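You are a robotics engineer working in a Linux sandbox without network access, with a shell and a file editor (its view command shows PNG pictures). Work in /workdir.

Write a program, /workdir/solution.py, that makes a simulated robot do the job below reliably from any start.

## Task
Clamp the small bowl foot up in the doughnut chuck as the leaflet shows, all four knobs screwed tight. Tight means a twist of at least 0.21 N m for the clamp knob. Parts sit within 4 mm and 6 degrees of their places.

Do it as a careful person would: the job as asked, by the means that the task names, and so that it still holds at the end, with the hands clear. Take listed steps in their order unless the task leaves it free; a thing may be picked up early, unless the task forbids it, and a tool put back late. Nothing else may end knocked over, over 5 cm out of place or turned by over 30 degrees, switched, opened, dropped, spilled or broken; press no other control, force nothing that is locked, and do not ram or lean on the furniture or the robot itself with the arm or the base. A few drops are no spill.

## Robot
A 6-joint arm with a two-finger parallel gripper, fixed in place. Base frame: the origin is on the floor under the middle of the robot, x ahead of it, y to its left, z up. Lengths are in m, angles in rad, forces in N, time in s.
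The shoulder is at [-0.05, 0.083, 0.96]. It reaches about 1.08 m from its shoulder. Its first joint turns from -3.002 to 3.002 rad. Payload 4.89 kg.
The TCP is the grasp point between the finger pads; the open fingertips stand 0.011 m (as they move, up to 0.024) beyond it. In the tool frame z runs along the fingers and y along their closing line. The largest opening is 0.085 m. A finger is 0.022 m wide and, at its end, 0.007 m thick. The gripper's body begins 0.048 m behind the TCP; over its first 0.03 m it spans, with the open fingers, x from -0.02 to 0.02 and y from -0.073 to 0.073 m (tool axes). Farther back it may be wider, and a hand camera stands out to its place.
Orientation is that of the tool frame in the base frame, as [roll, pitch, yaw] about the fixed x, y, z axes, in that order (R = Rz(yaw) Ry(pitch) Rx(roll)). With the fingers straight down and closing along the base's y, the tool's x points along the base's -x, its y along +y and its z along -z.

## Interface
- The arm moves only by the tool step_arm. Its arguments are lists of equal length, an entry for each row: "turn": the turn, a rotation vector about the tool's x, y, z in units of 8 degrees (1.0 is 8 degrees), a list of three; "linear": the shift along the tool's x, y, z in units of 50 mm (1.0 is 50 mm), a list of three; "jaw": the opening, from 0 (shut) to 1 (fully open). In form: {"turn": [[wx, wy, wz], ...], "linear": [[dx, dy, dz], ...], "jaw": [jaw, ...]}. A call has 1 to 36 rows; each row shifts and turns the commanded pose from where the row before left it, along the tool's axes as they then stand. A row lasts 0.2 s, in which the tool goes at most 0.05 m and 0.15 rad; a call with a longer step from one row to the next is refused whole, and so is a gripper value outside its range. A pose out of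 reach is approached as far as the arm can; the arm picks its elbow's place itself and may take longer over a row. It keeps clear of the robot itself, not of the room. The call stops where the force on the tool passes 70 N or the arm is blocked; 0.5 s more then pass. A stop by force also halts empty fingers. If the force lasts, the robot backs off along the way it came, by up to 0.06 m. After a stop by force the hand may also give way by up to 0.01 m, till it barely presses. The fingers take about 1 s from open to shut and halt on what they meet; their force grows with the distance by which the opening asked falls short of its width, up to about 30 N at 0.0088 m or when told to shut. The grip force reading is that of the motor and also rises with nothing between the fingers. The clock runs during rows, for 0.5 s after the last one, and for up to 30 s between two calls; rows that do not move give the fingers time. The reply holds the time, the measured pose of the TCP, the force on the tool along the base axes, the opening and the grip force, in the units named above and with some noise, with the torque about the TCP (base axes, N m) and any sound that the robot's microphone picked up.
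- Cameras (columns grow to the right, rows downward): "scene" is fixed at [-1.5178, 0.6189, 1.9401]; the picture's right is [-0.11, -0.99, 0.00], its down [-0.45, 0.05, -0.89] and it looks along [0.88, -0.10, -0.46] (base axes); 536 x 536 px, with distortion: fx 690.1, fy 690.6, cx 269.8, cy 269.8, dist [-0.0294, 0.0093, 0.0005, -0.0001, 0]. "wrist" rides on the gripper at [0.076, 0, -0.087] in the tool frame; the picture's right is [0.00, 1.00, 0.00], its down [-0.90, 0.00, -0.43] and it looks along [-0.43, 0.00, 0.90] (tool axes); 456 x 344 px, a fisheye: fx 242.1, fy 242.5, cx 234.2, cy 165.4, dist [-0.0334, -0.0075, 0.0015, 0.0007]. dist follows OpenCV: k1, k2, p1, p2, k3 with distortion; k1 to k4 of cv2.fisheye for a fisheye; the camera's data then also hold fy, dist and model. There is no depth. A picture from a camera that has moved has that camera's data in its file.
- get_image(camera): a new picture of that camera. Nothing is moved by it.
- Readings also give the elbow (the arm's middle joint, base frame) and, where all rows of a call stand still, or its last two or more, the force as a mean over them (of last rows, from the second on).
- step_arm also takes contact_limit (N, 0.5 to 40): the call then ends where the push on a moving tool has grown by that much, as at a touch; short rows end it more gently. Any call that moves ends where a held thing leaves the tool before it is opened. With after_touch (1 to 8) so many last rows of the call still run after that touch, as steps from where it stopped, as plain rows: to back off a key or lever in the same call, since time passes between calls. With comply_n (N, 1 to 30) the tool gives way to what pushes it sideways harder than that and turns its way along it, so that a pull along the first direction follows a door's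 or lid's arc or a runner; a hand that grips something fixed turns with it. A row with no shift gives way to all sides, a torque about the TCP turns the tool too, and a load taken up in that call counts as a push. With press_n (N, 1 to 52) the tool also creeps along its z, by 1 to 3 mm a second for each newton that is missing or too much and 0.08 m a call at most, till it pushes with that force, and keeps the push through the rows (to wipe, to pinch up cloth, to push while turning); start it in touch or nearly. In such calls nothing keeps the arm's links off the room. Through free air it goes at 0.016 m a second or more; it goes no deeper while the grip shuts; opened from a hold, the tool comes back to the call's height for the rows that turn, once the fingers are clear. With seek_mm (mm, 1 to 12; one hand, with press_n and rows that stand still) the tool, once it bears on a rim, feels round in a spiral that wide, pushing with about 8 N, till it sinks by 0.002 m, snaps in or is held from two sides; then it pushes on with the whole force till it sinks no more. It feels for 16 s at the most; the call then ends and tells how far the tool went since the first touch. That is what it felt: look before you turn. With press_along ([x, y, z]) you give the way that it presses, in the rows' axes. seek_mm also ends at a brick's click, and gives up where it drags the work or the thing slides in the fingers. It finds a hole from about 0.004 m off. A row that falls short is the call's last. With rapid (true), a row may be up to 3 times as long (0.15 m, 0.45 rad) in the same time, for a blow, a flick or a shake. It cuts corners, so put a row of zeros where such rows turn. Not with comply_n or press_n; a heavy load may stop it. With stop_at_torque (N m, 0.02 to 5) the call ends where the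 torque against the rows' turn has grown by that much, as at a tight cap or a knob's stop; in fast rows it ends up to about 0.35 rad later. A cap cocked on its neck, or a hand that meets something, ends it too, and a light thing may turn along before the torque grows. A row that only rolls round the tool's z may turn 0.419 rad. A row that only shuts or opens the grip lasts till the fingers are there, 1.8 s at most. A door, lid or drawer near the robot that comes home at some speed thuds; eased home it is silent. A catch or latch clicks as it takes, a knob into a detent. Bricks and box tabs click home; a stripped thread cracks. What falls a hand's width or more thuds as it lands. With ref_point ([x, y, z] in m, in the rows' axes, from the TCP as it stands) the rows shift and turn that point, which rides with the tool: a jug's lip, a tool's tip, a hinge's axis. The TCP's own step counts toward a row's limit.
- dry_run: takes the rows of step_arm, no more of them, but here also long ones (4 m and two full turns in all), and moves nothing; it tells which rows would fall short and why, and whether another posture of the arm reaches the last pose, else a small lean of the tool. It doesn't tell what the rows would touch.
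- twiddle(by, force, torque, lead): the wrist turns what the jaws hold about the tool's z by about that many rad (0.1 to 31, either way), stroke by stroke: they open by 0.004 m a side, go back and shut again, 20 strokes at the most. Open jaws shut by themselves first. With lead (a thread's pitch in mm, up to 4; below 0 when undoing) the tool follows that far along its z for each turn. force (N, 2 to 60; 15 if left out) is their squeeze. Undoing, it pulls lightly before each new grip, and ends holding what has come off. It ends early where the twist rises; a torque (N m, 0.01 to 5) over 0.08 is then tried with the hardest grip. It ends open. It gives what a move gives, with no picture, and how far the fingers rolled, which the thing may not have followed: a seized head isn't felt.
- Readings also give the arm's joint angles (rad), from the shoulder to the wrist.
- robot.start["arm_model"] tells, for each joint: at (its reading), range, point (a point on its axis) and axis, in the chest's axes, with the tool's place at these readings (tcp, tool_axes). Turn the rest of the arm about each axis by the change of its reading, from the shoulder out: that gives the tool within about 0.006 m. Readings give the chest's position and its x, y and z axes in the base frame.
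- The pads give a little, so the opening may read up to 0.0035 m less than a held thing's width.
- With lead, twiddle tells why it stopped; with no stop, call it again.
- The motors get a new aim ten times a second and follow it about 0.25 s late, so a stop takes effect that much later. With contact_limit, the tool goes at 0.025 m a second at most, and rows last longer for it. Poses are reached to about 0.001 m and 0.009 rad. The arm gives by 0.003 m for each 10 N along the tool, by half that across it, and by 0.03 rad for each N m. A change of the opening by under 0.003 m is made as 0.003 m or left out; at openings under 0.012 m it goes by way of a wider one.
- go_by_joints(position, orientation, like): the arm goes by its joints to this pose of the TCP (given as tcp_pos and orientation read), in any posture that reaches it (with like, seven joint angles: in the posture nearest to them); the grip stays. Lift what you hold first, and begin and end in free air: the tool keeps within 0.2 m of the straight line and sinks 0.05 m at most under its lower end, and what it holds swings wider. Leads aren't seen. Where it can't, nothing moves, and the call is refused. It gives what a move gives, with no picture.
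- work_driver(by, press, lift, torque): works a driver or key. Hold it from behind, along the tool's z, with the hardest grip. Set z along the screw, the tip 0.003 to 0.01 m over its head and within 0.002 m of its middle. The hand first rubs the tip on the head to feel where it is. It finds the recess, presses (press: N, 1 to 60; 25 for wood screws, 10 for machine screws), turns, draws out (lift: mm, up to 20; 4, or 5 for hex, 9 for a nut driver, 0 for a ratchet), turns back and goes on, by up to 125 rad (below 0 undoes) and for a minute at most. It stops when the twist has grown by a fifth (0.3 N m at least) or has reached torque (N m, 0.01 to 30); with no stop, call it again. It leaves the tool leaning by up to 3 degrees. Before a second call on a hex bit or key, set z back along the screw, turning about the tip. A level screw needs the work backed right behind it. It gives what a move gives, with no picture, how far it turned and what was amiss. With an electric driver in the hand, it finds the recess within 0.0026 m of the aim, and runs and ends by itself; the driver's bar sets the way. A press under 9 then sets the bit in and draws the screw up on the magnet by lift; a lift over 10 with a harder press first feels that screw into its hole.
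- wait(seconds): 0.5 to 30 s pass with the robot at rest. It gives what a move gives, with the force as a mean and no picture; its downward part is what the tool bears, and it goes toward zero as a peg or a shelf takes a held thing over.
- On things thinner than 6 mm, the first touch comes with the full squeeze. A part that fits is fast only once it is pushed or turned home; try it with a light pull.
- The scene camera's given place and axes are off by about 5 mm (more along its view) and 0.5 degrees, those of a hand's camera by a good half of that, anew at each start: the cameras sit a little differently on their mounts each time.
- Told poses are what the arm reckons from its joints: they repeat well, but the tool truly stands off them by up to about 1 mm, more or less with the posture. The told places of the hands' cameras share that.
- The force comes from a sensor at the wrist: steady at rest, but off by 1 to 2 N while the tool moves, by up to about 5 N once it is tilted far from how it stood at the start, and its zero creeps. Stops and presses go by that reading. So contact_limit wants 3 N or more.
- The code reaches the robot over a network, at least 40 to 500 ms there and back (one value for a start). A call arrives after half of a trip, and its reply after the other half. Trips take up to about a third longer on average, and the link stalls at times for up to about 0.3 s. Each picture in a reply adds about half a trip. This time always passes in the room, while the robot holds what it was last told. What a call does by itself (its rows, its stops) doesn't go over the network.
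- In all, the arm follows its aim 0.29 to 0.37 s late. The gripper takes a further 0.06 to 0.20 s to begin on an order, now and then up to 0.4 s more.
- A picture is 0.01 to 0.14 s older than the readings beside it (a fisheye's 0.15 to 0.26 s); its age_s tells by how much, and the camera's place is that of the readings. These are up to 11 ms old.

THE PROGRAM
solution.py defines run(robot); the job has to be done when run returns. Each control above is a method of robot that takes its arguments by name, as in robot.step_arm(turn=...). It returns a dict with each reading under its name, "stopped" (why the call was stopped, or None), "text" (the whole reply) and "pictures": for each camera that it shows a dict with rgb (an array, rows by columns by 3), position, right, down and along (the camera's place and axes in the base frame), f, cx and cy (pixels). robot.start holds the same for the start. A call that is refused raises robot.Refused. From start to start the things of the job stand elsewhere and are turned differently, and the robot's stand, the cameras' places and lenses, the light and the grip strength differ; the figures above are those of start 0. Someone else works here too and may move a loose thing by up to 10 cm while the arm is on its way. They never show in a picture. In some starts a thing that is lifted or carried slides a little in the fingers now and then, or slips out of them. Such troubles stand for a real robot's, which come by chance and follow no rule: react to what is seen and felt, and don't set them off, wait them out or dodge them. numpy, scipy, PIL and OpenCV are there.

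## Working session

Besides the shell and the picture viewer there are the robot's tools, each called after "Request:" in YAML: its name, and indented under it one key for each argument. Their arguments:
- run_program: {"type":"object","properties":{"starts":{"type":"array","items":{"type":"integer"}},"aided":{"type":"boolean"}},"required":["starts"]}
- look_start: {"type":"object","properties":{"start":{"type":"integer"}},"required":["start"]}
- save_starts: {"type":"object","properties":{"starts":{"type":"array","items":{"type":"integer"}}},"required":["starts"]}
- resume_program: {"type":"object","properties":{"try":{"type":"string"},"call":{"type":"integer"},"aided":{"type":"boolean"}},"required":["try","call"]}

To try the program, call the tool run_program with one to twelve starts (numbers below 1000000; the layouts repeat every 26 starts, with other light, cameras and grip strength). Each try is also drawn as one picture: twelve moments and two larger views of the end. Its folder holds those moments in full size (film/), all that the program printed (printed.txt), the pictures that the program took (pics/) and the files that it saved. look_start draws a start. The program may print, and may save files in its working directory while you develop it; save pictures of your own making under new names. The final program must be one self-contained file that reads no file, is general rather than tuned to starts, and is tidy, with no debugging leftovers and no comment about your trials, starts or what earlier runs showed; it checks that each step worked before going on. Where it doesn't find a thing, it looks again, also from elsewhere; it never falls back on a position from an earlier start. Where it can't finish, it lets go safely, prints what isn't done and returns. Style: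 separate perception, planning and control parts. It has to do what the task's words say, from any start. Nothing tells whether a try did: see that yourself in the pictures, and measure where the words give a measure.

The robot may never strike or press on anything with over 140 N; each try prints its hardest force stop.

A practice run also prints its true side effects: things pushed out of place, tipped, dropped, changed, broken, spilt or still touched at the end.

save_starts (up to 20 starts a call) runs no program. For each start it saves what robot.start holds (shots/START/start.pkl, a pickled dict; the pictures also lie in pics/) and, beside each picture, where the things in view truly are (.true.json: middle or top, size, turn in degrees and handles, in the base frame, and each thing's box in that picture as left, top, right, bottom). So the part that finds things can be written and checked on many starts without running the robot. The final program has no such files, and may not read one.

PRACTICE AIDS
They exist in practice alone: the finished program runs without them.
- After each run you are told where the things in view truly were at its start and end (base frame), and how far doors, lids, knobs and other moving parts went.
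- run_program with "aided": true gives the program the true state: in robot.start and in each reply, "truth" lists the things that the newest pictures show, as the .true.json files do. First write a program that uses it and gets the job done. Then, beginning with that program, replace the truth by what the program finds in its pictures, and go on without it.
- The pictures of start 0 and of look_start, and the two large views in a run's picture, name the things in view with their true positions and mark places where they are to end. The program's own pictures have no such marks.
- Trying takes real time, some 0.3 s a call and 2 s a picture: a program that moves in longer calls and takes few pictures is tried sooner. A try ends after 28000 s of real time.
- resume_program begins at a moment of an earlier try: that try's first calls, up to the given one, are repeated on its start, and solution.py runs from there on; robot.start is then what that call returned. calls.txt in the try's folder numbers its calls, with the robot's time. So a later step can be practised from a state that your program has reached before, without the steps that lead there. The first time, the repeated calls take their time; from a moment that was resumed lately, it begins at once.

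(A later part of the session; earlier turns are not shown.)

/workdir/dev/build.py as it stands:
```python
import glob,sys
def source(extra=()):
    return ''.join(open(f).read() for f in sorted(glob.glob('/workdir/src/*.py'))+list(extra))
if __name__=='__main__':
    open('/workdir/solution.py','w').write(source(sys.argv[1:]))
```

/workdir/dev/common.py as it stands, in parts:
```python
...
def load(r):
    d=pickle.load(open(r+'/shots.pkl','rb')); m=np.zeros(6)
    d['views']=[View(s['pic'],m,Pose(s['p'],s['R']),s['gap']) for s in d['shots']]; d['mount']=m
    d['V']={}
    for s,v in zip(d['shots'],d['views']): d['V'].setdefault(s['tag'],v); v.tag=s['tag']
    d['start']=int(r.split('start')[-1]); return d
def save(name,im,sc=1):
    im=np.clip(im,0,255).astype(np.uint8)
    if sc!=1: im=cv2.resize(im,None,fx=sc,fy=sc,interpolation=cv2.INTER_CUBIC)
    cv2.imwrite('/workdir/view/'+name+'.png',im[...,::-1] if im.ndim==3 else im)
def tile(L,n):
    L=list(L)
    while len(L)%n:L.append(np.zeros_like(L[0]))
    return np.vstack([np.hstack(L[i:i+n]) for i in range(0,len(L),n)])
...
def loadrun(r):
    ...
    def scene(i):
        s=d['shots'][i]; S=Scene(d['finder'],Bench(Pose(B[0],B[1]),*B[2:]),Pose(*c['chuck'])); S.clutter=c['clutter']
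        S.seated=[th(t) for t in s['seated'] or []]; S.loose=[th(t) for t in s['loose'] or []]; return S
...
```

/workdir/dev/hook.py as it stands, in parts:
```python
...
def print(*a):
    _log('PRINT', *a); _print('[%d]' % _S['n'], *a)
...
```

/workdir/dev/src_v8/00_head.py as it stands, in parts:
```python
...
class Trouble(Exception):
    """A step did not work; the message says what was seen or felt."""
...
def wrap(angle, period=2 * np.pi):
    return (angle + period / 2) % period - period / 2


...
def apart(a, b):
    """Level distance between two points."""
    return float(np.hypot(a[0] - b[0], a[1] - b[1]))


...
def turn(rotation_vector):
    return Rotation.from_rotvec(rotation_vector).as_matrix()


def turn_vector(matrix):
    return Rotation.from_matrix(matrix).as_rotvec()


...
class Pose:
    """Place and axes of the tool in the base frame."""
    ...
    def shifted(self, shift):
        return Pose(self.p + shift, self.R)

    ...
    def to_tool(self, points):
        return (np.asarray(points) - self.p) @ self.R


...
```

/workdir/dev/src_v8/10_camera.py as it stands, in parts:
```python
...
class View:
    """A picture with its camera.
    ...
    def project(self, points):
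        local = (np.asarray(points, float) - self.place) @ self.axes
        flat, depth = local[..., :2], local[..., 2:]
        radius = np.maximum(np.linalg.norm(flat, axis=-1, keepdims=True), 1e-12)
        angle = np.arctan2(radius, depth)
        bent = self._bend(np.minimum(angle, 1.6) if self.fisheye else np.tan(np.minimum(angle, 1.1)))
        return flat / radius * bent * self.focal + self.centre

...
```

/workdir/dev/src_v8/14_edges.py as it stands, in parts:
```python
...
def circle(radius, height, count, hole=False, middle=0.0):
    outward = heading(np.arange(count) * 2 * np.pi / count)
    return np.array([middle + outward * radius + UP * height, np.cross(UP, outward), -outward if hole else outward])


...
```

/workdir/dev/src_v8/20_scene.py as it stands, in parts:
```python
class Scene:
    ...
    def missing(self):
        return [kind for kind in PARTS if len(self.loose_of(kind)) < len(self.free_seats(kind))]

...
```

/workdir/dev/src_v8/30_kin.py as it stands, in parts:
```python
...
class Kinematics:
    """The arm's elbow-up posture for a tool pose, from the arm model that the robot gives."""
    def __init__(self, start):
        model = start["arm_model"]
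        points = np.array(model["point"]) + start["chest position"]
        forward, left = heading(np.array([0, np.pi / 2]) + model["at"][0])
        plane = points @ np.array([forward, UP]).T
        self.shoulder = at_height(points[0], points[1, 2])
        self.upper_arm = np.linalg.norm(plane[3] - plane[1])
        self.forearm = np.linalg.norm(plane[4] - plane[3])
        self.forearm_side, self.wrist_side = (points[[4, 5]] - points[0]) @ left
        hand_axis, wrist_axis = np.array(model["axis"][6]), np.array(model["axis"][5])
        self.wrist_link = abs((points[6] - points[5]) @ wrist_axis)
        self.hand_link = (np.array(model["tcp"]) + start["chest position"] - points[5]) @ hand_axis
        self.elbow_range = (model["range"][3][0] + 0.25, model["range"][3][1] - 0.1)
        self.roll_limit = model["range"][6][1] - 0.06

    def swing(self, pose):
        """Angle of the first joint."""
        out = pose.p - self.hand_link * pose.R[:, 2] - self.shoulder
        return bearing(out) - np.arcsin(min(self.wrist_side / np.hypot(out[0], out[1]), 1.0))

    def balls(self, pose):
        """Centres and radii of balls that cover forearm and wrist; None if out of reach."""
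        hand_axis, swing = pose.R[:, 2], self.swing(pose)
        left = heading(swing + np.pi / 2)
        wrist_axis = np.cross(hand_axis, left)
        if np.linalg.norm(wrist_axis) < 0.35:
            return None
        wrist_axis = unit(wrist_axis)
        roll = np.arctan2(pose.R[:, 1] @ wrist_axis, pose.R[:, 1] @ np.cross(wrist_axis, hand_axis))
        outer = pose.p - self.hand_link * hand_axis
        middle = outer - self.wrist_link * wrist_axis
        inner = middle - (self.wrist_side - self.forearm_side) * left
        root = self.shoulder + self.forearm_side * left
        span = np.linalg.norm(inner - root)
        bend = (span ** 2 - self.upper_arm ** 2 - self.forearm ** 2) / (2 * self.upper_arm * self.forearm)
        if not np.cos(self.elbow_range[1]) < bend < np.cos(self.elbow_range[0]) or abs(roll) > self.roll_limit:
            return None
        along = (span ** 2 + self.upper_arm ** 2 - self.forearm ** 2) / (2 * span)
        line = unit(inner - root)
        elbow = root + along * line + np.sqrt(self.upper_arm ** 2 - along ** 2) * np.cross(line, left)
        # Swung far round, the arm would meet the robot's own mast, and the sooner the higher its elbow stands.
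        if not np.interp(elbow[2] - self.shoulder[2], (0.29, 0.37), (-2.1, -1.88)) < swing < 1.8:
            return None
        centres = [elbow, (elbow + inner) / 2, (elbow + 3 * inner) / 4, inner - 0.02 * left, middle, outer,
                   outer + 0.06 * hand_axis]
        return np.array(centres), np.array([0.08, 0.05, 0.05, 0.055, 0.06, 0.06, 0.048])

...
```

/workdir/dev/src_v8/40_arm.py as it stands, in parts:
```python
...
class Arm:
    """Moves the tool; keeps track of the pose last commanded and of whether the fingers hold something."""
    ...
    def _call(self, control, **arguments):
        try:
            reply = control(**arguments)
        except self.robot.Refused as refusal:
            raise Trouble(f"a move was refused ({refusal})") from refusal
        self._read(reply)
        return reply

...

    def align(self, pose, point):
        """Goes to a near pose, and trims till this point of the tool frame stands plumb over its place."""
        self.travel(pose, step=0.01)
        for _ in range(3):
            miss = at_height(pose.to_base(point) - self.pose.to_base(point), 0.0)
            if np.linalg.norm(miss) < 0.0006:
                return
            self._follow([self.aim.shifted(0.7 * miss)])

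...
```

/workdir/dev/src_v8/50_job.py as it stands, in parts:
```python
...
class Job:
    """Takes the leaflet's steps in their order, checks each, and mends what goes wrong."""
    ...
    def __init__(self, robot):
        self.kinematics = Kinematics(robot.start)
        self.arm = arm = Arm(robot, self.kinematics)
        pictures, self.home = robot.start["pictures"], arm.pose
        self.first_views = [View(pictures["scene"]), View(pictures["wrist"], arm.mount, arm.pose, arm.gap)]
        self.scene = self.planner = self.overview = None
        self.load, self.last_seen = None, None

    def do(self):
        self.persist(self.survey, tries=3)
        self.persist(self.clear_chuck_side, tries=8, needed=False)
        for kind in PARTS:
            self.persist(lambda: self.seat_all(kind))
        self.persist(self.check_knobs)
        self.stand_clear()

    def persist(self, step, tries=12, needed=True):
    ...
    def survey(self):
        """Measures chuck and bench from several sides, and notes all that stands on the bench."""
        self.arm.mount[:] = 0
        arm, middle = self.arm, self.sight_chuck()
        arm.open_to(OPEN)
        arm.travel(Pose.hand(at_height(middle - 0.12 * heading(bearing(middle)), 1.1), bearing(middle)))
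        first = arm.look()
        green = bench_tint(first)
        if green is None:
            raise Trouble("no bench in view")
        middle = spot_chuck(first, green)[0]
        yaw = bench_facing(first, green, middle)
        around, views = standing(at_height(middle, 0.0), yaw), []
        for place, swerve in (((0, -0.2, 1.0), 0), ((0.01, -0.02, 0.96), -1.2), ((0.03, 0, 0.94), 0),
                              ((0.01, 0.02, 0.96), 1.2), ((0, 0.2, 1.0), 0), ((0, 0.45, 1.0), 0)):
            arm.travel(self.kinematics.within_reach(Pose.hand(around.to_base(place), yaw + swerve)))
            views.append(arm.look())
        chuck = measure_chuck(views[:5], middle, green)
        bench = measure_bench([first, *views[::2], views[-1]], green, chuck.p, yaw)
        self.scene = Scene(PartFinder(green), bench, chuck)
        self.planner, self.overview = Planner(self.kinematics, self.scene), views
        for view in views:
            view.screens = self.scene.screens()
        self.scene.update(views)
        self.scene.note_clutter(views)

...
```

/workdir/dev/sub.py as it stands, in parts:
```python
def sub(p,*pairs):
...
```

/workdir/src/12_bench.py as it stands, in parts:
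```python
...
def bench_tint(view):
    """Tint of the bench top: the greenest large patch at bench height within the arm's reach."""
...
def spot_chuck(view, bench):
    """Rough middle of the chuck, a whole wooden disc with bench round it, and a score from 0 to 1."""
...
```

```bash
cd /workdir && export OMP_NUM_THREADS=1 OPENBLAS_NUM_THREADS=1 && python3 - <<'EOF'
exec(open('dev/sub.py').read())
sub('src/30_kin.py', '''        model = start["arm_model"]
        points = np.array(model["point"]) + start["chest position"]
''', '''        self.model = model = start["arm_model"]
        self.points = points = np.array(model["point"]) + start["chest position"]
''', '''    def balls(self, pose):
''', '''    def unfolding(self, home):
        """Joint angles and poses that lead from the first pose into the elbow-up posture; none if the arm is in it.

        An arm that reaches backward is raised over its shoulder, and then swung round to about where the hand was.
        """
        first = np.array(self.model["at"])
        if abs(wrap(self.swing(home) - first[0])) < 0.3:
            return
        raised = np.array([first[0], -0.2, 0, 1.4, 1.2, np.pi / 2, first[6]])
        last = np.r_[np.clip(self.swing(home), -1.2, 1.2), raised[1:6], 0]
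        for joints in (*np.linspace(first, raised, 4)[1:], *np.linspace(raised, last, 5)[1:]):
            pose = home
            for point, axis, change in zip(self.points[::-1], self.model["axis"][::-1], (joints - first)[::-1]):
                pose = Pose(point, turn(change * np.array(axis))) @ pose.shifted(-point)
            yield joints, pose

    def balls(self, pose):
''')
sub('src/40_arm.py', '''    def align(self, pose, point):
''', '''    def unfold(self):
        for joints, pose in self.kinematics.unfolding(self.pose):
            self._call(self.robot.go_by_joints, position=pose.p.tolist(), like=joints.tolist(),
                       orientation=Rotation.from_matrix(pose.R).as_euler("xyz").tolist())
            self.aim = self.pose
            if self.stopped:
                raise Trouble(f"the arm was {self.stopped}")

    def align(self, pose, point):
''')
sub('src/50_job.py', '''        pictures, self.home = robot.start["pictures"], arm.pose
''', '''        pictures = robot.start["pictures"]
''', '''        self.scene = self.planner = self.overview = None
''', '''        self.home = self.scene = self.planner = self.overview = None
''', '''    def do(self):
''', '''    def do(self):
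        self.arm.unfold()
        self.home = self.arm.pose
''', '''        if green is None:
            raise Trouble("no bench in view")
        middle = spot_chuck(first, green)[0]
''', '''        middle, score = (None, 0.0) if green is None else spot_chuck(first, green)
        if score < 0.3:
            raise Trouble("the chuck is not where it seemed to be")
''')
EOF
cat > dev/g5.py <<'EOF'
exec(open('/workdir/dev/common.py').read())
L=[]
for f in sorted(glob.glob('/workdir/runs/0[345]*/shots.pkl')):
    try: d=loadrun(f.split('/')[-2])
    except Exception: continue
    if not d['shots'] or d['shots'][0]['tag']!='survey': continue
    s=d['shots'][0]; pic=dict(s['pic']); pic['rgb']=cv2.imdecode(pic['rgb'],1); v=View(pic,np.zeros(6),Pose(s['p'],s['R']),s['gap'])
    m,sc=spot_chuck(v,bench_tint(v)); L.append((round(sc,2),round(apart(m,d['scene']['chuck'][0]),3),f.split('/')[-2]))
print(len(L),sorted(L)[:6],sorted(L,key=lambda l:-l[1])[:4])
EOF
python3 dev/g5.py; cat > dev/only_survey.py <<'EOF'

def _do(self):
    self.arm.unfold(); self.home = self.arm.pose
    self.persist(self.survey, tries=3); print('missing', self.scene.missing(), self.scene.chuck.p)
Job.do = _do
EOF
python3 dev/build.py dev/hook.py dev/only_survey.py
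```

```text
110 [(0.71, 0.012, '035_start174'), (0.72, 0.002, '034_start137'), (0.73, 0.002, '042_start7818'), (0.73, 0.007, '034_start163'), (0.74, 0.003, '035_start171'), (0.74, 0.004, '036_start180')] [(0.71, 0.012, '035_start174'), (0.74, 0.011, '040_start7814'), (0.8, 0.011, '043_start10415'), (0.83, 0.011, '051_start13016')]
```

Request:
run_program:
  starts: [13011,26167,26193,26176,26462]
  aided: true

```text
start 13011: the program ran to its end; ended at 0 s after 1 calls; force stops 0; side effects: none; picture: runs/056_start13011/film.png
truly, at the start (base frame, m): centring block middle [0.184, -0.75, 0.76], turned -137.0 degrees; rim pad middle [0.723, -0.255, 0.744], turned 9.0 degrees; small tenoned bowl middle [0.073, -0.576, 0.77], turned 4.0 degrees; cork collar middle [0.62, -0.11, 0.744], turned 155.0 degrees; clamp ring middle [0.44, -0.383, 0.746], turned -125.0 degrees; stop sleeve middle [0.156, -0.648, 0.771], turned 124.0 degrees; stop sleeve middle [0.151, -0.839, 0.771], turned 70.0 degrees; stop sleeve middle [0.111, -0.707, 0.771], turned -73.0 degrees; stop sleeve middle [-0.017, -0.652, 0.771], turned -46.0 degrees; clamp knob middle [0.195, -0.514, 0.749], turned 42.0 degrees; clamp knob middle [0.26, -0.344, 0.749], turned -100.0 degrees; clamp knob middle [0.649, -0.427, 0.749], turned -125.0 degrees; clamp knob middle [0.433, -0.173, 0.749], turned -103.0 degrees
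truly, at the end (base frame, m): centring block middle [0.184, -0.75, 0.76], turned -137.0 degrees; rim pad middle [0.723, -0.255, 0.744], turned 9.0 degrees; small tenoned bowl middle [0.073, -0.576, 0.77], turned 4.0 degrees; cork collar middle [0.62, -0.11, 0.744], turned 155.0 degrees; clamp ring middle [0.44, -0.383, 0.746], turned -125.0 degrees; stop sleeve middle [0.156, -0.648, 0.771], turned 124.0 degrees; stop sleeve middle [0.151, -0.839, 0.771], turned 70.0 degrees; stop sleeve middle [0.111, -0.707, 0.771], turned -73.0 degrees; stop sleeve middle [-0.017, -0.652, 0.771], turned -46.0 degrees; clamp knob middle [0.195, -0.514, 0.749], turned 42.0 degrees; clamp knob middle [0.26, -0.344, 0.749], turned -100.0 degrees; clamp knob middle [0.649, -0.427, 0.749], turned -125.0 degrees; clamp knob middle [0.433, -0.173, 0.749], turned -103.0 degrees
[0] Stopped: a move was refused (it found no way there; nothing moved). Not done: centring block, rim pad, bowl, cork collar, stop sleeve, clamp ring, clamp knob.
calls 0 pics 0 cpu 0

start 26167: the program ran to its end; ended at 0 s after 1 calls; force stops 0; side effects: none; picture: runs/056_start26167/film.png
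truly, at the start (base frame, m): centring block middle [0.184, -0.75, 0.76], turned -137.0 degrees; rim pad middle [0.723, -0.255, 0.744], turned 9.0 degrees; small tenoned bowl middle [0.073, -0.576, 0.77], turned 4.0 degrees; cork collar middle [0.62, -0.11, 0.744], turned 155.0 degrees; clamp ring middle [0.44, -0.383, 0.746], turned -125.0 degrees; stop sleeve middle [0.156, -0.648, 0.771], turned 124.0 degrees; stop sleeve middle [0.151, -0.839, 0.771], turned 70.0 degrees; stop sleeve middle [0.111, -0.707, 0.771], turned -73.0 degrees; stop sleeve middle [-0.017, -0.652, 0.771], turned -46.0 degrees; clamp knob middle [0.195, -0.514, 0.749], turned 42.0 degrees; clamp knob middle [0.26, -0.344, 0.749], turned -100.0 degrees; clamp knob middle [0.649, -0.427, 0.749], turned -125.0 degrees; clamp knob middle [0.433, -0.173, 0.749], turned -103.0 degrees
truly, at the end (base frame, m): centring block middle [0.184, -0.75, 0.76], turned -137.0 degrees; rim pad middle [0.723, -0.255, 0.744], turned 9.0 degrees; small tenoned bowl middle [0.073, -0.576, 0.77], turned 4.0 degrees; cork collar middle [0.62, -0.11, 0.744], turned 155.0 degrees; clamp ring middle [0.44, -0.383, 0.746], turned -125.0 degrees; stop sleeve middle [0.156, -0.648, 0.771], turned 124.0 degrees; stop sleeve middle [0.151, -0.839, 0.771], turned 70.0 degrees; stop sleeve middle [0.111, -0.707, 0.771], turned -73.0 degrees; stop sleeve middle [-0.017, -0.652, 0.771], turned -46.0 degrees; clamp knob middle [0.195, -0.514, 0.749], turned 42.0 degrees; clamp knob middle [0.26, -0.344, 0.749], turned -100.0 degrees; clamp knob middle [0.649, -0.427, 0.749], turned -125.0 degrees; clamp knob middle [0.433, -0.173, 0.749], turned -103.0 degrees
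[0] Stopped: a move was refused (it found no way there; nothing moved). Not done: centring block, rim pad, bowl, cork collar, stop sleeve, clamp ring, clamp knob.
calls 0 pics 0 cpu 0

start 26193: the program ran to its end; ended at 0 s after 1 calls; force stops 0; side effects: none; picture: runs/056_start26193/film.png
truly, at the start (base frame, m): centring block middle [0.184, -0.75, 0.76], turned -137.0 degrees; rim pad middle [0.723, -0.255, 0.744], turned 9.0 degrees; small tenoned bowl middle [0.073, -0.576, 0.77], turned 4.0 degrees; cork collar middle [0.62, -0.11, 0.744], turned 155.0 degrees; clamp ring middle [0.44, -0.383, 0.746], turned -125.0 degrees; stop sleeve middle [0.156, -0.648, 0.771], turned 124.0 degrees; stop sleeve middle [0.151, -0.839, 0.771], turned 70.0 degrees; stop sleeve middle [0.111, -0.707, 0.771], turned -73.0 degrees; stop sleeve middle [-0.017, -0.652, 0.771], turned -46.0 degrees; clamp knob middle [0.195, -0.514, 0.749], turned 42.0 degrees; clamp knob middle [0.26, -0.344, 0.749], turned -100.0 degrees; clamp knob middle [0.649, -0.427, 0.749], turned -125.0 degrees; clamp knob middle [0.433, -0.173, 0.749], turned -103.0 degrees
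truly, at the end (base frame, m): centring block middle [0.184, -0.75, 0.76], turned -137.0 degrees; rim pad middle [0.723, -0.255, 0.744], turned 9.0 degrees; small tenoned bowl middle [0.073, -0.576, 0.77], turned 4.0 degrees; cork collar middle [0.62, -0.11, 0.744], turned 155.0 degrees; clamp ring middle [0.44, -0.383, 0.746], turned -125.0 degrees; stop sleeve middle [0.156, -0.648, 0.771], turned 124.0 degrees; stop sleeve middle [0.151, -0.839, 0.771], turned 70.0 degrees; stop sleeve middle [0.111, -0.707, 0.771], turned -73.0 degrees; stop sleeve middle [-0.017, -0.652, 0.771], turned -46.0 degrees; clamp knob middle [0.195, -0.514, 0.749], turned 42.0 degrees; clamp knob middle [0.26, -0.344, 0.749], turned -100.0 degrees; clamp knob middle [0.649, -0.427, 0.749], turned -125.0 degrees; clamp knob middle [0.433, -0.173, 0.749], turned -103.0 degrees
[0] Stopped: a move was refused (it found no way there; nothing moved). Not done: centring block, rim pad, bowl, cork collar, stop sleeve, clamp ring, clamp knob.
calls 0 pics 0 cpu 0

start 26176: the program ran to its end; ended at 29 s after 14 calls; force stops 0; side effects: none; picture: runs/056_start26176/film.png
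truly, at the start (base frame, m): centring block middle [0.318, -0.796, 0.76], turned -152.0 degrees; rim pad middle [0.769, -0.396, 0.744], turned 163.0 degrees; small tenoned bowl middle [0.221, -0.692, 0.77], turned 147.0 degrees; cork collar middle [0.68, -0.242, 0.744], turned -137.0 degrees; clamp ring middle [0.56, -0.522, 0.746], turned -135.0 degrees; stop sleeve middle [0.081, -0.903, 0.771], turned 174.0 degrees; stop sleeve middle [0.095, -0.845, 0.771], turned -85.0 degrees; stop sleeve middle [0.159, -0.786, 0.771], turned 129.0 degrees; stop sleeve middle [0.223, -0.878, 0.771], turned 171.0 degrees; clamp knob middle [0.281, -0.582, 0.749], turned 16.0 degrees; clamp knob middle [0.393, -0.496, 0.749], turned -16.0 degrees; clamp knob middle [0.399, -0.396, 0.749], turned -155.0 degrees; clamp knob middle [0.602, -0.362, 0.749], turned 156.0 degrees; shaft guide middle [0.751, -0.161, 0.744], turned -135.0 degrees; mill spring middle [0.772, -0.098, 0.748], turned -135.0 degrees; brass spacer middle [0.829, -0.168, 0.744], turned -135.0 degrees
truly, at the end (base frame, m): centring block middle [0.318, -0.796, 0.76], turned -152.0 degrees; rim pad middle [0.769, -0.396, 0.744], turned 163.0 degrees; small tenoned bowl middle [0.221, -0.692, 0.77], turned 147.0 degrees; cork collar middle [0.68, -0.242, 0.744], turned -137.0 degrees; clamp ring middle [0.56, -0.522, 0.746], turned -135.0 degrees; stop sleeve middle [0.159, -0.786, 0.771], turned 129.0 degrees; stop sleeve middle [0.223, -0.878, 0.771], turned 171.0 degrees; clamp knob middle [0.281, -0.582, 0.749], turned 16.0 degrees; clamp knob middle [0.393, -0.496, 0.749], turned -16.0 degrees; clamp knob middle [0.399, -0.396, 0.749], turned -155.0 degrees; clamp knob middle [0.602, -0.362, 0.749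], turned 156.0 degrees; mill barrel middle [0.868, -0.25, 0.775], turned -135.0 degrees; shaft guide middle [0.751, -0.161, 0.744], turned -135.0 degrees; brass spacer middle [0.829, -0.168, 0.744], turned -135.0 degrees; mill spring middle [0.772, -0.098, 0.748], turned -135.0 degrees; drive disc middle [0.892, -0.14, 0.744], turned -135.0 degrees
[14] missing [] [ 0.3749 -0.6571  0.7959]
[14] Done: the bowl is clamped and all four knobs are tight.
calls 14 pics 7 cpu 6

start 26462: the program ran to its end; ended at 28 s after 14 calls; force stops 0; side effects: none; picture: runs/056_start26462/film.png
truly, at the start (base frame, m): centring block middle [0.318, -0.796, 0.76], turned -152.0 degrees; rim pad middle [0.769, -0.396, 0.744], turned 163.0 degrees; small tenoned bowl middle [0.221, -0.692, 0.77], turned 147.0 degrees; cork collar middle [0.68, -0.242, 0.744], turned -137.0 degrees; clamp ring middle [0.56, -0.522, 0.746], turned -135.0 degrees; stop sleeve middle [0.081, -0.903, 0.771], turned 174.0 degrees; stop sleeve middle [0.095, -0.845, 0.771], turned -85.0 degrees; stop sleeve middle [0.159, -0.786, 0.771], turned 129.0 degrees; stop sleeve middle [0.223, -0.878, 0.771], turned 171.0 degrees; clamp knob middle [0.281, -0.582, 0.749], turned 16.0 degrees; clamp knob middle [0.393, -0.496, 0.749], turned -16.0 degrees; clamp knob middle [0.399, -0.396, 0.749], turned -155.0 degrees; clamp knob middle [0.602, -0.362, 0.749], turned 156.0 degrees
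truly, at the end (base frame, m): centring block middle [0.318, -0.796, 0.76], turned -152.0 degrees; rim pad middle [0.769, -0.396, 0.744], turned 163.0 degrees; small tenoned bowl middle [0.221, -0.692, 0.77], turned 147.0 degrees; cork collar middle [0.68, -0.242, 0.744], turned -137.0 degrees; clamp ring middle [0.56, -0.522, 0.746], turned -135.0 degrees; stop sleeve middle [0.081, -0.903, 0.771], turned 174.0 degrees; stop sleeve middle [0.095, -0.845, 0.771], turned -85.0 degrees; stop sleeve middle [0.159, -0.786, 0.771], turned 129.0 degrees; stop sleeve middle [0.223, -0.878, 0.771], turned 171.0 degrees; clamp knob middle [0.281, -0.582, 0.749], turned 16.0 degrees; clamp knob middle [0.393, -0.496, 0.749], turned -16.0 degrees; clamp knob middle [0.399, -0.396, 0.749], turned -155.0 degrees; clamp knob middle [0.602, -0.362, 0.749], turned 156.0 degrees; mill barrel middle [0.868, -0.25, 0.775], turned -135.0 degrees; shaft guide middle [0.751, -0.161, 0.744], turned -135.0 degrees; brass spacer middle [0.829, -0.168, 0.744], turned -135.0 degrees
[14] missing [] [ 0.3761 -0.6562  0.796 ]
[14] Done: the bowl is clamped and all four knobs are tight.
calls 14 pics 7 cpu 6
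```

```bash
cd /workdir && export OMP_NUM_THREADS=1 OPENBLAS_NUM_THREADS=1 && cat > dev/g6.py <<'EOF'
exec(open('/workdir/dev/common.py').read())
L=[]
for n in (26167,26010,26176,13005,0,17):
    s=pickle.load(open('/workdir/shots/%d/start.pkl'%n,'rb')); v=View(s['pictures']['scene']); im=np.ascontiguousarray(np.clip(v.rgb*1.5,0,255).astype(np.uint8))
    for (x,y),c in (((0.06,0),(255,0,0)),((-0.16,-0.12),(0,255,0)),((-0.16,0),(0,0,255))):
        for z in np.arange(0.8,1.91,0.1): cv2.circle(im,tuple(int(q) for q in v.project(np.array([x,y,z]))),2,c,-1)
    L.append(im); print(v.place)
save('p',tile(L,3))
EOF
python3 dev/g6.py
```

```text
[0.9747 1.3331 2.0874]
[0.6956 1.6834 1.9678]
[0.4995 1.7675 1.7046]
[-1.6012  0.7362  1.8137]
[-1.5178  0.6189  1.9401]
[-1.5183  1.1227  1.7988]
```

View /workdir/view/p.png

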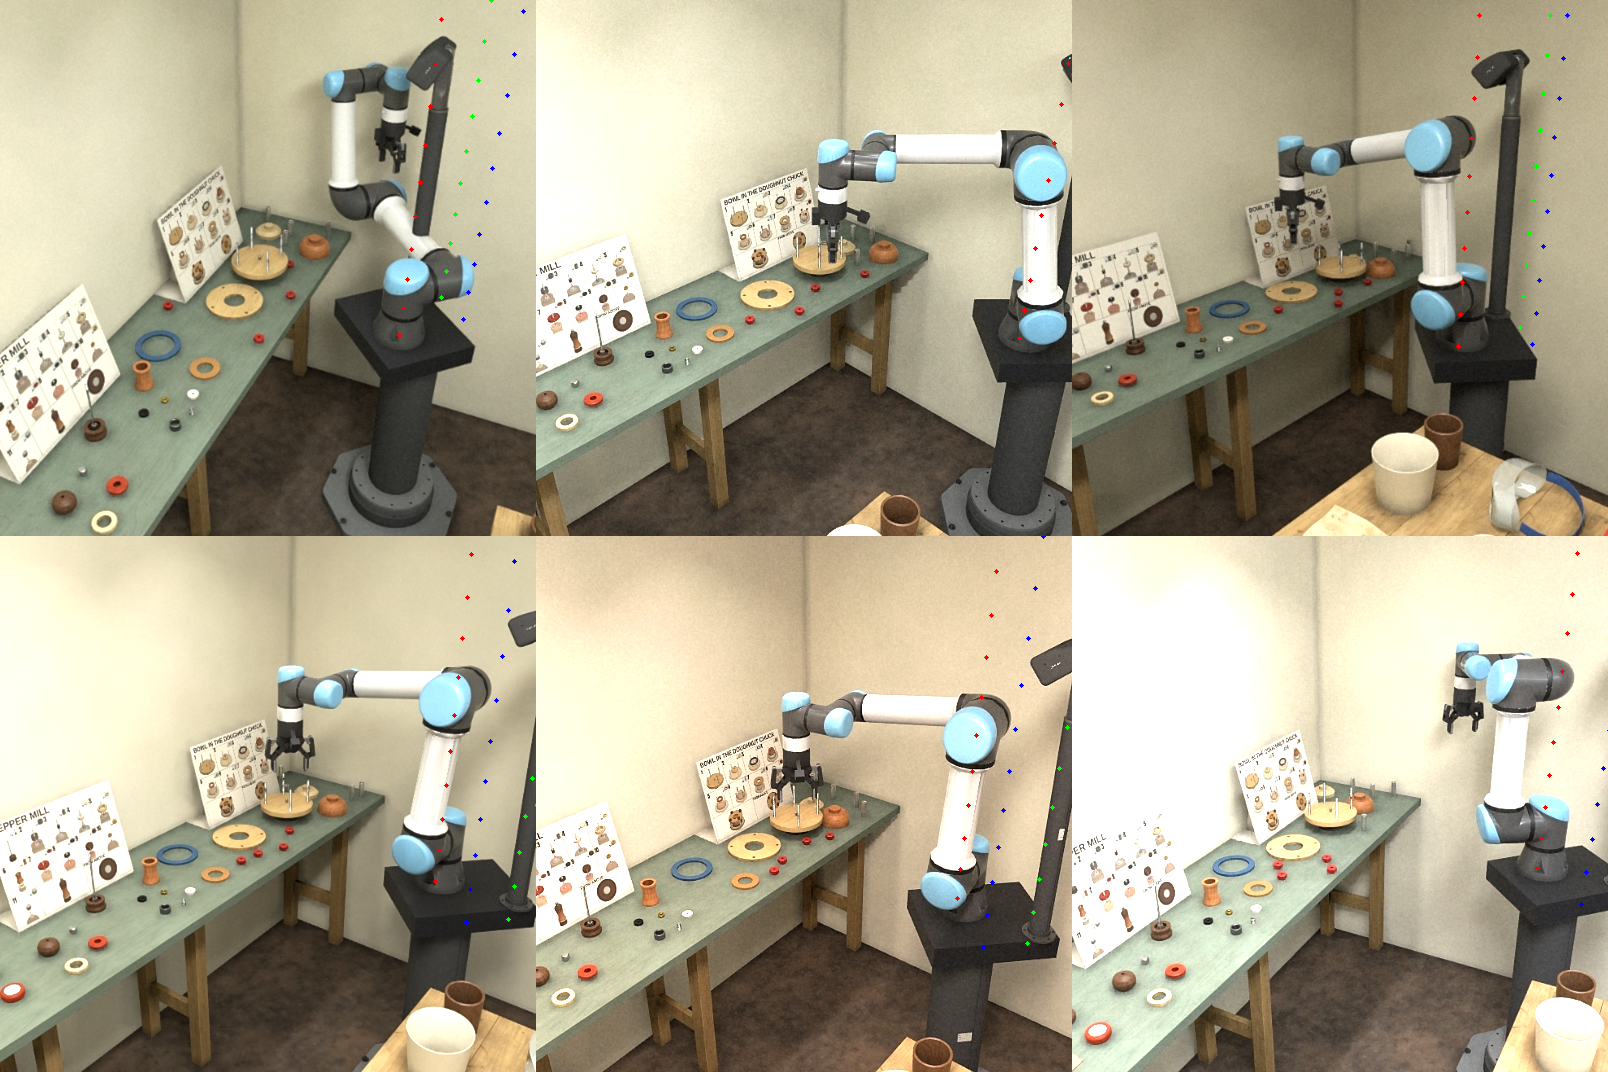

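```bash
cd /workdir && cat > dev/peek.py <<'EOF'

def run(robot):
    K = Kinematics(robot.start); arm = Arm(robot, K); home = arm.pose; first = np.array(K.model['at'])
    def fk(j):
        pose = home
        for point, axis, change in zip(K.points[::-1], K.model["axis"][::-1], (j - first)[::-1]):
            pose = Pose(point, turn(change * np.array(axis))) @ pose.shifted(-point)
        return pose
    def dry(name, *legs):
        J = [first]; n = 36 // len(legs)
        for leg in legs:
            j = J[-1].copy()
            for k, v in leg.items(): j[k] = v
            j[4] = j[1] + j[3]
            J += list(np.linspace(J[-1], j, n + 1)[1:])
        P = [fk(j) for j in J]
        T = [(turn_vector(a.R.T @ b.R) / np.radians(8)).tolist() for a, b in zip(P, P[1:])]; L = [(a.to_tool(b.p) / 0.05).tolist() for a, b in zip(P, P[1:])]
        r = robot.dry_run(turn=T, linear=L, jaw=[1.0] * len(T)); print(name, legs, '->', ' '.join(r['text'].split())[:260])
    dry('up', {1: -0.2, 3: 1.4})
    dry('q1-', {0: 0.0})
    dry('q1+', {0: 2.9})
    dry('roll+', {6: 3.0}); dry('roll-', {6: -3.0})
    dry('straighten', {3: 0.5}); dry('bend', {3: 1.8}); dry('lower', {1: -1.64}); dry('lift', {1: -0.9, 3: 0.6})
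EOF
python3 dev/build.py dev/peek.py
```

```text
(no output)
```

Request:
resume_program:
  try: "055_start13011"
  call: 1

```text
refused: try: one of 051_start13020, 051_start13024, 051_start13015, 051_start13025, 051_start13016, 051_start13005, 051_start13017, 051_start13010, 051_start13007, 051_start13001, 056_start26462, 056_start26176
```

Request:
run_program:
  starts: [13011]
  aided: true

```text
start 13011: the program ran to its end; ended at 3 s after 9 calls; force stops 0; side effects: none; picture: runs/057_start13011/film.png
truly, at the start (base frame, m): centring block middle [0.184, -0.75, 0.76], turned -137.0 degrees; rim pad middle [0.723, -0.255, 0.744], turned 9.0 degrees; small tenoned bowl middle [0.073, -0.576, 0.77], turned 4.0 degrees; cork collar middle [0.62, -0.11, 0.744], turned 155.0 degrees; clamp ring middle [0.44, -0.383, 0.746], turned -125.0 degrees; stop sleeve middle [0.156, -0.648, 0.771], turned 124.0 degrees; stop sleeve middle [0.151, -0.839, 0.771], turned 70.0 degrees; stop sleeve middle [0.111, -0.707, 0.771], turned -73.0 degrees; stop sleeve middle [-0.017, -0.652, 0.771], turned -46.0 degrees; clamp knob middle [0.195, -0.514, 0.749], turned 42.0 degrees; clamp knob middle [0.26, -0.344, 0.749], turned -100.0 degrees; clamp knob middle [0.649, -0.427, 0.749], turned -125.0 degrees; clamp knob middle [0.433, -0.173, 0.749], turned -103.0 degrees
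truly, at the end (base frame, m): centring block middle [0.184, -0.75, 0.76], turned -137.0 degrees; rim pad middle [0.723, -0.255, 0.744], turned 9.0 degrees; small tenoned bowl middle [0.073, -0.576, 0.77], turned 4.0 degrees; cork collar middle [0.62, -0.11, 0.744], turned 155.0 degrees; clamp ring middle [0.44, -0.383, 0.746], turned -125.0 degrees; stop sleeve middle [0.156, -0.648, 0.771], turned 124.0 degrees; stop sleeve middle [0.151, -0.839, 0.771], turned 70.0 degrees; stop sleeve middle [0.111, -0.707, 0.771], turned -73.0 degrees; stop sleeve middle [-0.017, -0.652, 0.771], turned -46.0 degrees; clamp knob middle [0.195, -0.514, 0.749], turned 42.0 degrees; clamp knob middle [0.26, -0.344, 0.749], turned -100.0 degrees; clamp knob middle [0.649, -0.427, 0.749], turned -125.0 degrees; clamp knob middle [0.433, -0.173, 0.749], turned -103.0 degrees
up ({1: -0.2, 3: 1.4},) -> would fall short: row 5, 6, 7, 8, 9, 10, 11, 12, 13, 14, 15, 16, 17, 18, 19, 20, 21, 22, 23, 24, 25, 26, 27, 28, 29, 30, 31, 32, 33, 34, 35, 36 (row 5: the arm would meet the robot's body; short by 0.023 m and 0.0 rad; another posture of the arm reaches the la
q1- ({0: 0.0},) -> would fall short: row 1, 2, 3, 4, 5, 6, 7, 8, 9, 10, 11, 12, 13, 14, 15, 16, 17, 18, 19, 20, 21, 22, 23, 24, 25, 26, 27, 28, 29, 30, 31, 32, 33, 34, 35, 36 (row 1: the arm would meet the robot's body; short by 0.016 m and 0.035 rad; another posture of the arm 
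q1+ ({0: 2.9},) -> would fall short: row 3, 4, 5, 6, 7, 8, 9, 10, 11, 12, 13, 14, 15, 16, 17, 18, 19, 20, 21, 22, 23, 24, 25, 26, 27, 28, 29, 30, 31, 32, 33, 34, 35, 36 (row 3: the arm would meet the robot's body; short by 0.009 m and 0.017 rad; another posture of the arm reache
roll+ ({6: 3.0},) -> every row is in reach
roll- ({6: -3.0},) -> every row is in reach
straighten ({3: 0.5},) -> every row is in reach
bend ({3: 1.8},) -> would fall short: row 25, 26, 27, 28, 29, 30, 31, 32, 33, 34, 35, 36 (row 25: the arm would meet the robot's body; short by 0.005 m and 0.0 rad; no clear posture reaches the last pose from here)
lower ({1: -1.64},) -> every row is in reach
lift ({1: -0.9, 3: 0.6},) -> every row is in reach
```

```bash
cd /workdir && cat > dev/peek.py <<'EOF'

def run(robot):
    K = Kinematics(robot.start); arm = Arm(robot, K); home = arm.pose; first = np.array(K.model['at'])
    def fk(j):
        pose = home
        for point, axis, change in zip(K.points[::-1], K.model["axis"][::-1], (j - first)[::-1]):
            pose = Pose(point, turn(change * np.array(axis))) @ pose.shifted(-point)
        return pose
    def go(q1, q2, q3, pitch, q6):
        j = np.array([q1, q2, 0, q3, q2 + q3 + pitch, np.pi / 2, q6]); pose = fk(j)
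        try:
            r = robot.go_by_joints(position=pose.p.tolist(), orientation=Rotation.from_matrix(pose.R).as_euler('xyz').tolist(), like=j.tolist())
            print('ok', j.round(2), pose.p.round(2), r['joint angles'], r['stopped'], r['ft_force']); return True
        except robot.Refused as e: print('refused', j.round(2), pose.p.round(2))
    q1, q6 = first[0], first[6]
    for leg in ((q1, -0.95, 0.55, 0, q6), (q1, -0.75, 0.25, 0.8, q6), (q1, -0.65, 0.25, 1.57, q6), (q1, -0.35, 0.25, 1.57, q6), (q1, 0.05, 0.25, 1.57, q6), (q1, 0, 0.8, 0.8, q6), (q1, -0.1, 1.4, 0, q6),
                (0.9, -0.1, 1.4, 0, 0.9), (0.2, -0.1, 1.4, 0, 0.2), (-0.5, -0.1, 1.4, 0, 0), (-1.2, -0.1, 1.4, 0, 0)):
        go(*leg)
EOF
python3 dev/build.py dev/peek.py
```

```text
(no output)
```

Request:
run_program:
  starts: [13011,26167]
  aided: true

```text
start 13011: the program ran to its end; ended at 5 s after 11 calls; force stops 0; side effects: none; picture: runs/058_start13011/film.png
truly, at the start (base frame, m): centring block middle [0.184, -0.75, 0.76], turned -137.0 degrees; rim pad middle [0.723, -0.255, 0.744], turned 9.0 degrees; small tenoned bowl middle [0.073, -0.576, 0.77], turned 4.0 degrees; cork collar middle [0.62, -0.11, 0.744], turned 155.0 degrees; clamp ring middle [0.44, -0.383, 0.746], turned -125.0 degrees; stop sleeve middle [0.156, -0.648, 0.771], turned 124.0 degrees; stop sleeve middle [0.151, -0.839, 0.771], turned 70.0 degrees; stop sleeve middle [0.111, -0.707, 0.771], turned -73.0 degrees; stop sleeve middle [-0.017, -0.652, 0.771], turned -46.0 degrees; clamp knob middle [0.195, -0.514, 0.749], turned 42.0 degrees; clamp knob middle [0.26, -0.344, 0.749], turned -100.0 degrees; clamp knob middle [0.649, -0.427, 0.749], turned -125.0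 degrees; clamp knob middle [0.433, -0.173, 0.749], turned -103.0 degrees
truly, at the end (base frame, m): centring block middle [0.184, -0.75, 0.76], turned -137.0 degrees; rim pad middle [0.723, -0.255, 0.744], turned 9.0 degrees; small tenoned bowl middle [0.073, -0.576, 0.77], turned 4.0 degrees; cork collar middle [0.62, -0.11, 0.744], turned 155.0 degrees; clamp ring middle [0.44, -0.383, 0.746], turned -125.0 degrees; stop sleeve middle [0.156, -0.648, 0.771], turned 124.0 degrees; stop sleeve middle [0.151, -0.839, 0.771], turned 70.0 degrees; stop sleeve middle [0.111, -0.707, 0.771], turned -73.0 degrees; stop sleeve middle [-0.017, -0.652, 0.771], turned -46.0 degrees; clamp knob middle [0.195, -0.514, 0.749], turned 42.0 degrees; clamp knob middle [0.26, -0.344, 0.749], turned -100.0 degrees; clamp knob middle [0.649, -0.427, 0.749], turned -125.0 degrees; clamp knob middle [0.433, -0.173, 0.749], turned -103.0 degrees
ok [ 1.65 -0.95  0.    0.55 -0.4   1.57  1.65] [-0.04 -0.41  1.33] [1.651, -0.949, 0.0, 0.546, -0.4, 1.571, 1.651] None [0.2, -0.3, 0.4]
refused [ 1.65 -0.75  0.    0.25  0.3   1.57  1.65] [-0.05 -0.24  1.52]
refused [ 1.65 -0.65  0.    0.25  1.17  1.57  1.65] [-0.06 -0.18  1.76]
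refused [ 1.65 -0.35  0.    0.25  1.47  1.57  1.65] [-0.08  0.05  1.85]
refused [1.65 0.05 0.   0.25 1.87 1.57 1.65] [-0.1   0.37  1.86]
refused [1.65 0.   0.   0.8  1.6  1.57 1.65] [-0.12  0.51  1.56]
refused [ 1.65 -0.1   0.    1.4   1.3   1.57  1.65] [-0.11  0.42  1.25]
refused [ 0.9  -0.1   0.    1.4   1.3   1.57  0.9 ] [0.23 0.42 1.25]
refused [ 0.2  -0.1   0.    1.4   1.3   1.57  0.2 ] [0.46 0.22 1.25]
refused [-0.5  -0.1   0.    1.4   1.3   1.57  0.  ] [ 0.51 -0.09  1.25]
refused [-1.2  -0.1   0.    1.4   1.3   1.57  0.  ] [ 0.34 -0.36  1.25]

start 26167: the program ran to its end; ended at 2 s after 11 calls; force stops 0; side effects: none; picture: runs/058_start26167/film.png
truly, at the start (base frame, m): centring block middle [0.184, -0.75, 0.76], turned -137.0 degrees; rim pad middle [0.723, -0.255, 0.744], turned 9.0 degrees; small tenoned bowl middle [0.073, -0.576, 0.77], turned 4.0 degrees; cork collar middle [0.62, -0.11, 0.744], turned 155.0 degrees; clamp ring middle [0.44, -0.383, 0.746], turned -125.0 degrees; stop sleeve middle [0.156, -0.648, 0.771], turned 124.0 degrees; stop sleeve middle [0.151, -0.839, 0.771], turned 70.0 degrees; stop sleeve middle [0.111, -0.707, 0.771], turned -73.0 degrees; stop sleeve middle [-0.017, -0.652, 0.771], turned -46.0 degrees; clamp knob middle [0.195, -0.514, 0.749], turned 42.0 degrees; clamp knob middle [0.26, -0.344, 0.749], turned -100.0 degrees; clamp knob middle [0.649, -0.427, 0.749], turned -125.0 degrees; clamp knob middle [0.433, -0.173, 0.749], turned -103.0 degrees
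truly, at the end (base frame, m): centring block middle [0.184, -0.75, 0.76], turned -137.0 degrees; rim pad middle [0.723, -0.255, 0.744], turned 9.0 degrees; small tenoned bowl middle [0.073, -0.576, 0.77], turned 4.0 degrees; cork collar middle [0.62, -0.11, 0.744], turned 155.0 degrees; clamp ring middle [0.44, -0.383, 0.746], turned -125.0 degrees; stop sleeve middle [0.156, -0.648, 0.771], turned 124.0 degrees; stop sleeve middle [0.151, -0.839, 0.771], turned 70.0 degrees; stop sleeve middle [0.111, -0.707, 0.771], turned -73.0 degrees; stop sleeve middle [-0.017, -0.652, 0.771], turned -46.0 degrees; clamp knob middle [0.195, -0.514, 0.749], turned 42.0 degrees; clamp knob middle [0.26, -0.344, 0.749], turned -100.0 degrees; clamp knob middle [0.649, -0.427, 0.749], turned -125.0 degrees; clamp knob middle [0.433, -0.173, 0.749], turned -103.0 degrees
ok [ 1.56 -0.95  0.    0.55 -0.4   1.57  1.56] [-0.08 -0.4   1.33] [1.559, -0.949, 0.0, 0.548, -0.4, 1.571, 1.559] None [-0.3, -0.1, -0.3]
refused [ 1.56 -0.75  0.    0.25  0.3   1.57  1.56] [-0.08 -0.23  1.52]
refused [ 1.56 -0.65  0.    0.25  1.17  1.57  1.56] [-0.08 -0.17  1.76]
refused [ 1.56 -0.35  0.    0.25  1.47  1.57  1.56] [-0.07  0.06  1.85]
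refused [1.56 0.05 0.   0.25 1.87 1.57 1.56] [-0.07  0.38  1.86]
refused [1.56 0.   0.   0.8  1.6  1.57 1.56] [-0.07  0.53  1.56]
refused [ 1.56 -0.1   0.    1.4   1.3   1.57  1.56] [-0.07  0.44  1.25]
refused [ 0.9  -0.1   0.    1.4   1.3   1.57  0.9 ] [0.23 0.42 1.25]
refused [ 0.2  -0.1   0.    1.4   1.3   1.57  0.2 ] [0.46 0.22 1.25]
refused [-0.5  -0.1   0.    1.4   1.3   1.57  0.  ] [ 0.51 -0.09  1.25]
refused [-1.2  -0.1   0.    1.4   1.3   1.57  0.  ] [ 0.34 -0.36  1.25]
```

```bash
cd /workdir && cat > dev/peek.py <<'EOF'

def run(robot):
    K = Kinematics(robot.start); arm = Arm(robot, K); home = arm.pose; first = np.array(K.model['at'])
    def fk(j):
        pose = home
        for point, axis, change in zip(K.points[::-1], K.model["axis"][::-1], (j - first)[::-1]):
            pose = Pose(point, turn(change * np.array(axis))) @ pose.shifted(-point)
        return pose
    def go(q1, q2, q3, pitch, q5, q6):
        j = np.array([q1, q2, 0, q3, q2 + q3 + pitch, q5, q6]); pose = fk(j)
        try:
            r = robot.go_by_joints(position=pose.p.tolist(), orientation=Rotation.from_matrix(pose.R).as_euler('xyz').tolist(), like=j.tolist())
            print('ok', j.round(2), pose.p.round(2), r['joint angles'], r['stopped'], r['ft_force']); return True
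        except robot.Refused as e: print('refused', j.round(2), pose.p.round(2))
    q1, q6 = first[0], first[6]
    s = max((0.4, np.pi - 0.4), key=lambda s: fk(np.r_[first[:5], s, q6]).p[0]); h = np.pi / 2
    go(q1, -0.95, 0.55, 0, h, q6); go(q1, -0.95, 0.55, 0, s, q6)
    for q2, q3 in ((-0.8, 0.3), (-0.65, 0.25), (-0.5, 0.25), (-0.35, 0.25), (-0.1, 0.25), (0.05, 0.25), (0, 0.8)):
        any(go(q, q2, q3, p, s, q6) for p in (0, 1.0) for q in (q1, 1.65, 1.73, 1.8))
    go(q1, -0.1, 1.4, 0, h, q6)
EOF
python3 dev/build.py dev/peek.py
```

```text
(no output)
```

Request:
run_program:
  starts: [26167]
  aided: true

```text
start 26167: the program ran to its end; ended at 5 s after 59 calls; force stops 0; side effects: none; picture: runs/059_start26167/film.png
truly, at the start (base frame, m): centring block middle [0.184, -0.75, 0.76], turned -137.0 degrees; rim pad middle [0.723, -0.255, 0.744], turned 9.0 degrees; small tenoned bowl middle [0.073, -0.576, 0.77], turned 4.0 degrees; cork collar middle [0.62, -0.11, 0.744], turned 155.0 degrees; clamp ring middle [0.44, -0.383, 0.746], turned -125.0 degrees; stop sleeve middle [0.156, -0.648, 0.771], turned 124.0 degrees; stop sleeve middle [0.151, -0.839, 0.771], turned 70.0 degrees; stop sleeve middle [0.111, -0.707, 0.771], turned -73.0 degrees; stop sleeve middle [-0.017, -0.652, 0.771], turned -46.0 degrees; clamp knob middle [0.195, -0.514, 0.749], turned 42.0 degrees; clamp knob middle [0.26, -0.344, 0.749], turned -100.0 degrees; clamp knob middle [0.649, -0.427, 0.749], turned -125.0 degrees; clamp knob middle [0.433, -0.173, 0.749], turned -103.0 degrees
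truly, at the end (base frame, m): centring block middle [0.184, -0.75, 0.76], turned -137.0 degrees; rim pad middle [0.723, -0.255, 0.744], turned 9.0 degrees; small tenoned bowl middle [0.073, -0.576, 0.77], turned 4.0 degrees; cork collar middle [0.62, -0.11, 0.744], turned 155.0 degrees; clamp ring middle [0.44, -0.383, 0.746], turned -125.0 degrees; stop sleeve middle [0.156, -0.648, 0.771], turned 124.0 degrees; stop sleeve middle [0.151, -0.839, 0.771], turned 70.0 degrees; stop sleeve middle [0.111, -0.707, 0.771], turned -73.0 degrees; stop sleeve middle [-0.017, -0.652, 0.771], turned -46.0 degrees; clamp knob middle [0.195, -0.514, 0.749], turned 42.0 degrees; clamp knob middle [0.26, -0.344, 0.749], turned -100.0 degrees; clamp knob middle [0.649, -0.427, 0.749], turned -125.0 degrees; clamp knob middle [0.433, -0.173, 0.749], turned -103.0 degrees
[ 0.19 -0.18  1.62]
refused [ 1.56 -0.5   0.    0.25  0.75  2.74  1.56] [ 0.15 -0.17  1.75]
refused [ 1.65 -0.5   0.    0.25  0.75  2.74  1.56] [ 0.16 -0.16  1.75]
refused [ 1.73 -0.5   0.    0.25  0.75  2.74  1.56] [ 0.17 -0.15  1.75]
refused [ 1.8  -0.5   0.    0.25  0.75  2.74  1.56] [ 0.18 -0.14  1.75]
refused [ 1.56 -0.35  0.    0.25 -0.1   2.74  1.56] [ 0.15 -0.09  1.66]
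refused [ 1.65 -0.35  0.    0.25 -0.1   2.74  1.56] [ 0.16 -0.08  1.66]
refused [ 1.73 -0.35  0.    0.25 -0.1   2.74  1.56] [ 0.16 -0.07  1.66]
refused [ 1.8  -0.35  0.    0.25 -0.1   2.74  1.56] [ 0.17 -0.06  1.66]
refused [ 1.56 -0.35  0.    0.25  0.9   2.74  1.56] [ 0.15 -0.05  1.78]
refused [ 1.65 -0.35  0.    0.25  0.9   2.74  1.56] [ 0.15 -0.04  1.78]
refused [ 1.73 -0.35  0.    0.25  0.9   2.74  1.56] [ 0.16 -0.04  1.78]
refused [ 1.8  -0.35  0.    0.25  0.9   2.74  1.56] [ 0.16 -0.03  1.78]
refused [ 1.56 -0.1   0.    0.25  0.15  2.74  1.56] [0.15 0.11 1.68]
refused [ 1.65 -0.1   0.    0.25  0.15  2.74  1.56] [0.14 0.12 1.68]
refused [ 1.73 -0.1   0.    0.25  0.15  2.74  1.56] [0.13 0.13 1.68]
refused [ 1.8  -0.1   0.    0.25  0.15  2.74  1.56] [0.12 0.13 1.68]
refused [ 1.56 -0.1   0.    0.25  1.15  2.74  1.56] [0.15 0.15 1.8 ]
refused [ 1.65 -0.1   0.    0.25  1.15  2.74  1.56] [0.14 0.16 1.8 ]
refused [ 1.73 -0.1   0.    0.25  1.15  2.74  1.56] [0.12 0.16 1.8 ]
refused [ 1.8  -0.1   0.    0.25  1.15  2.74  1.56] [0.11 0.17 1.8 ]
refused [1.56 0.05 0.   0.25 0.3  2.74 1.56] [0.15 0.24 1.66]
refused [1.65 0.05 0.   0.25 0.3  2.74 1.56] [0.13 0.24 1.66]
refused [1.73 0.05 0.   0.25 0.3  2.74 1.56] [0.11 0.25 1.66]
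refused [1.8  0.05 0.   0.25 0.3  2.74 1.56] [0.09 0.25 1.66]
refused [1.56 0.05 0.   0.25 1.3  2.74 1.56] [0.15 0.27 1.79]
refused [1.65 0.05 0.   0.25 1.3  2.74 1.56] [0.13 0.28 1.79]
refused [1.73 0.05 0.   0.25 1.3  2.74 1.56] [0.1  0.28 1.79]
refused [1.8  0.05 0.   0.25 1.3  2.74 1.56] [0.09 0.28 1.79]
refused [1.56 0.   0.   0.8  0.8  2.74 1.56] [0.15 0.38 1.56]
refused [1.65 0.   0.   0.8  0.8  2.74 1.56] [0.12 0.39 1.56]
refused [1.73 0.   0.   0.8  0.8  2.74 1.56] [0.09 0.39 1.56]
refused [1.8  0.   0.   0.8  0.8  2.74 1.56] [0.06 0.39 1.56]
refused [1.56 0.   0.   0.8  1.8  2.74 1.56] [0.15 0.41 1.69]
refused [1.65 0.   0.   0.8  1.8  2.74 1.56] [0.12 0.42 1.69]
refused [1.73 0.   0.   0.8  1.8  2.74 1.56] [0.08 0.42 1.69]
refused [1.8  0.   0.   0.8  1.8  2.74 1.56] [0.05 0.42 1.69]
refused [ 1.56 -0.1   0.    1.4   1.3   1.57  1.56] [-0.07  0.44  1.25]
```

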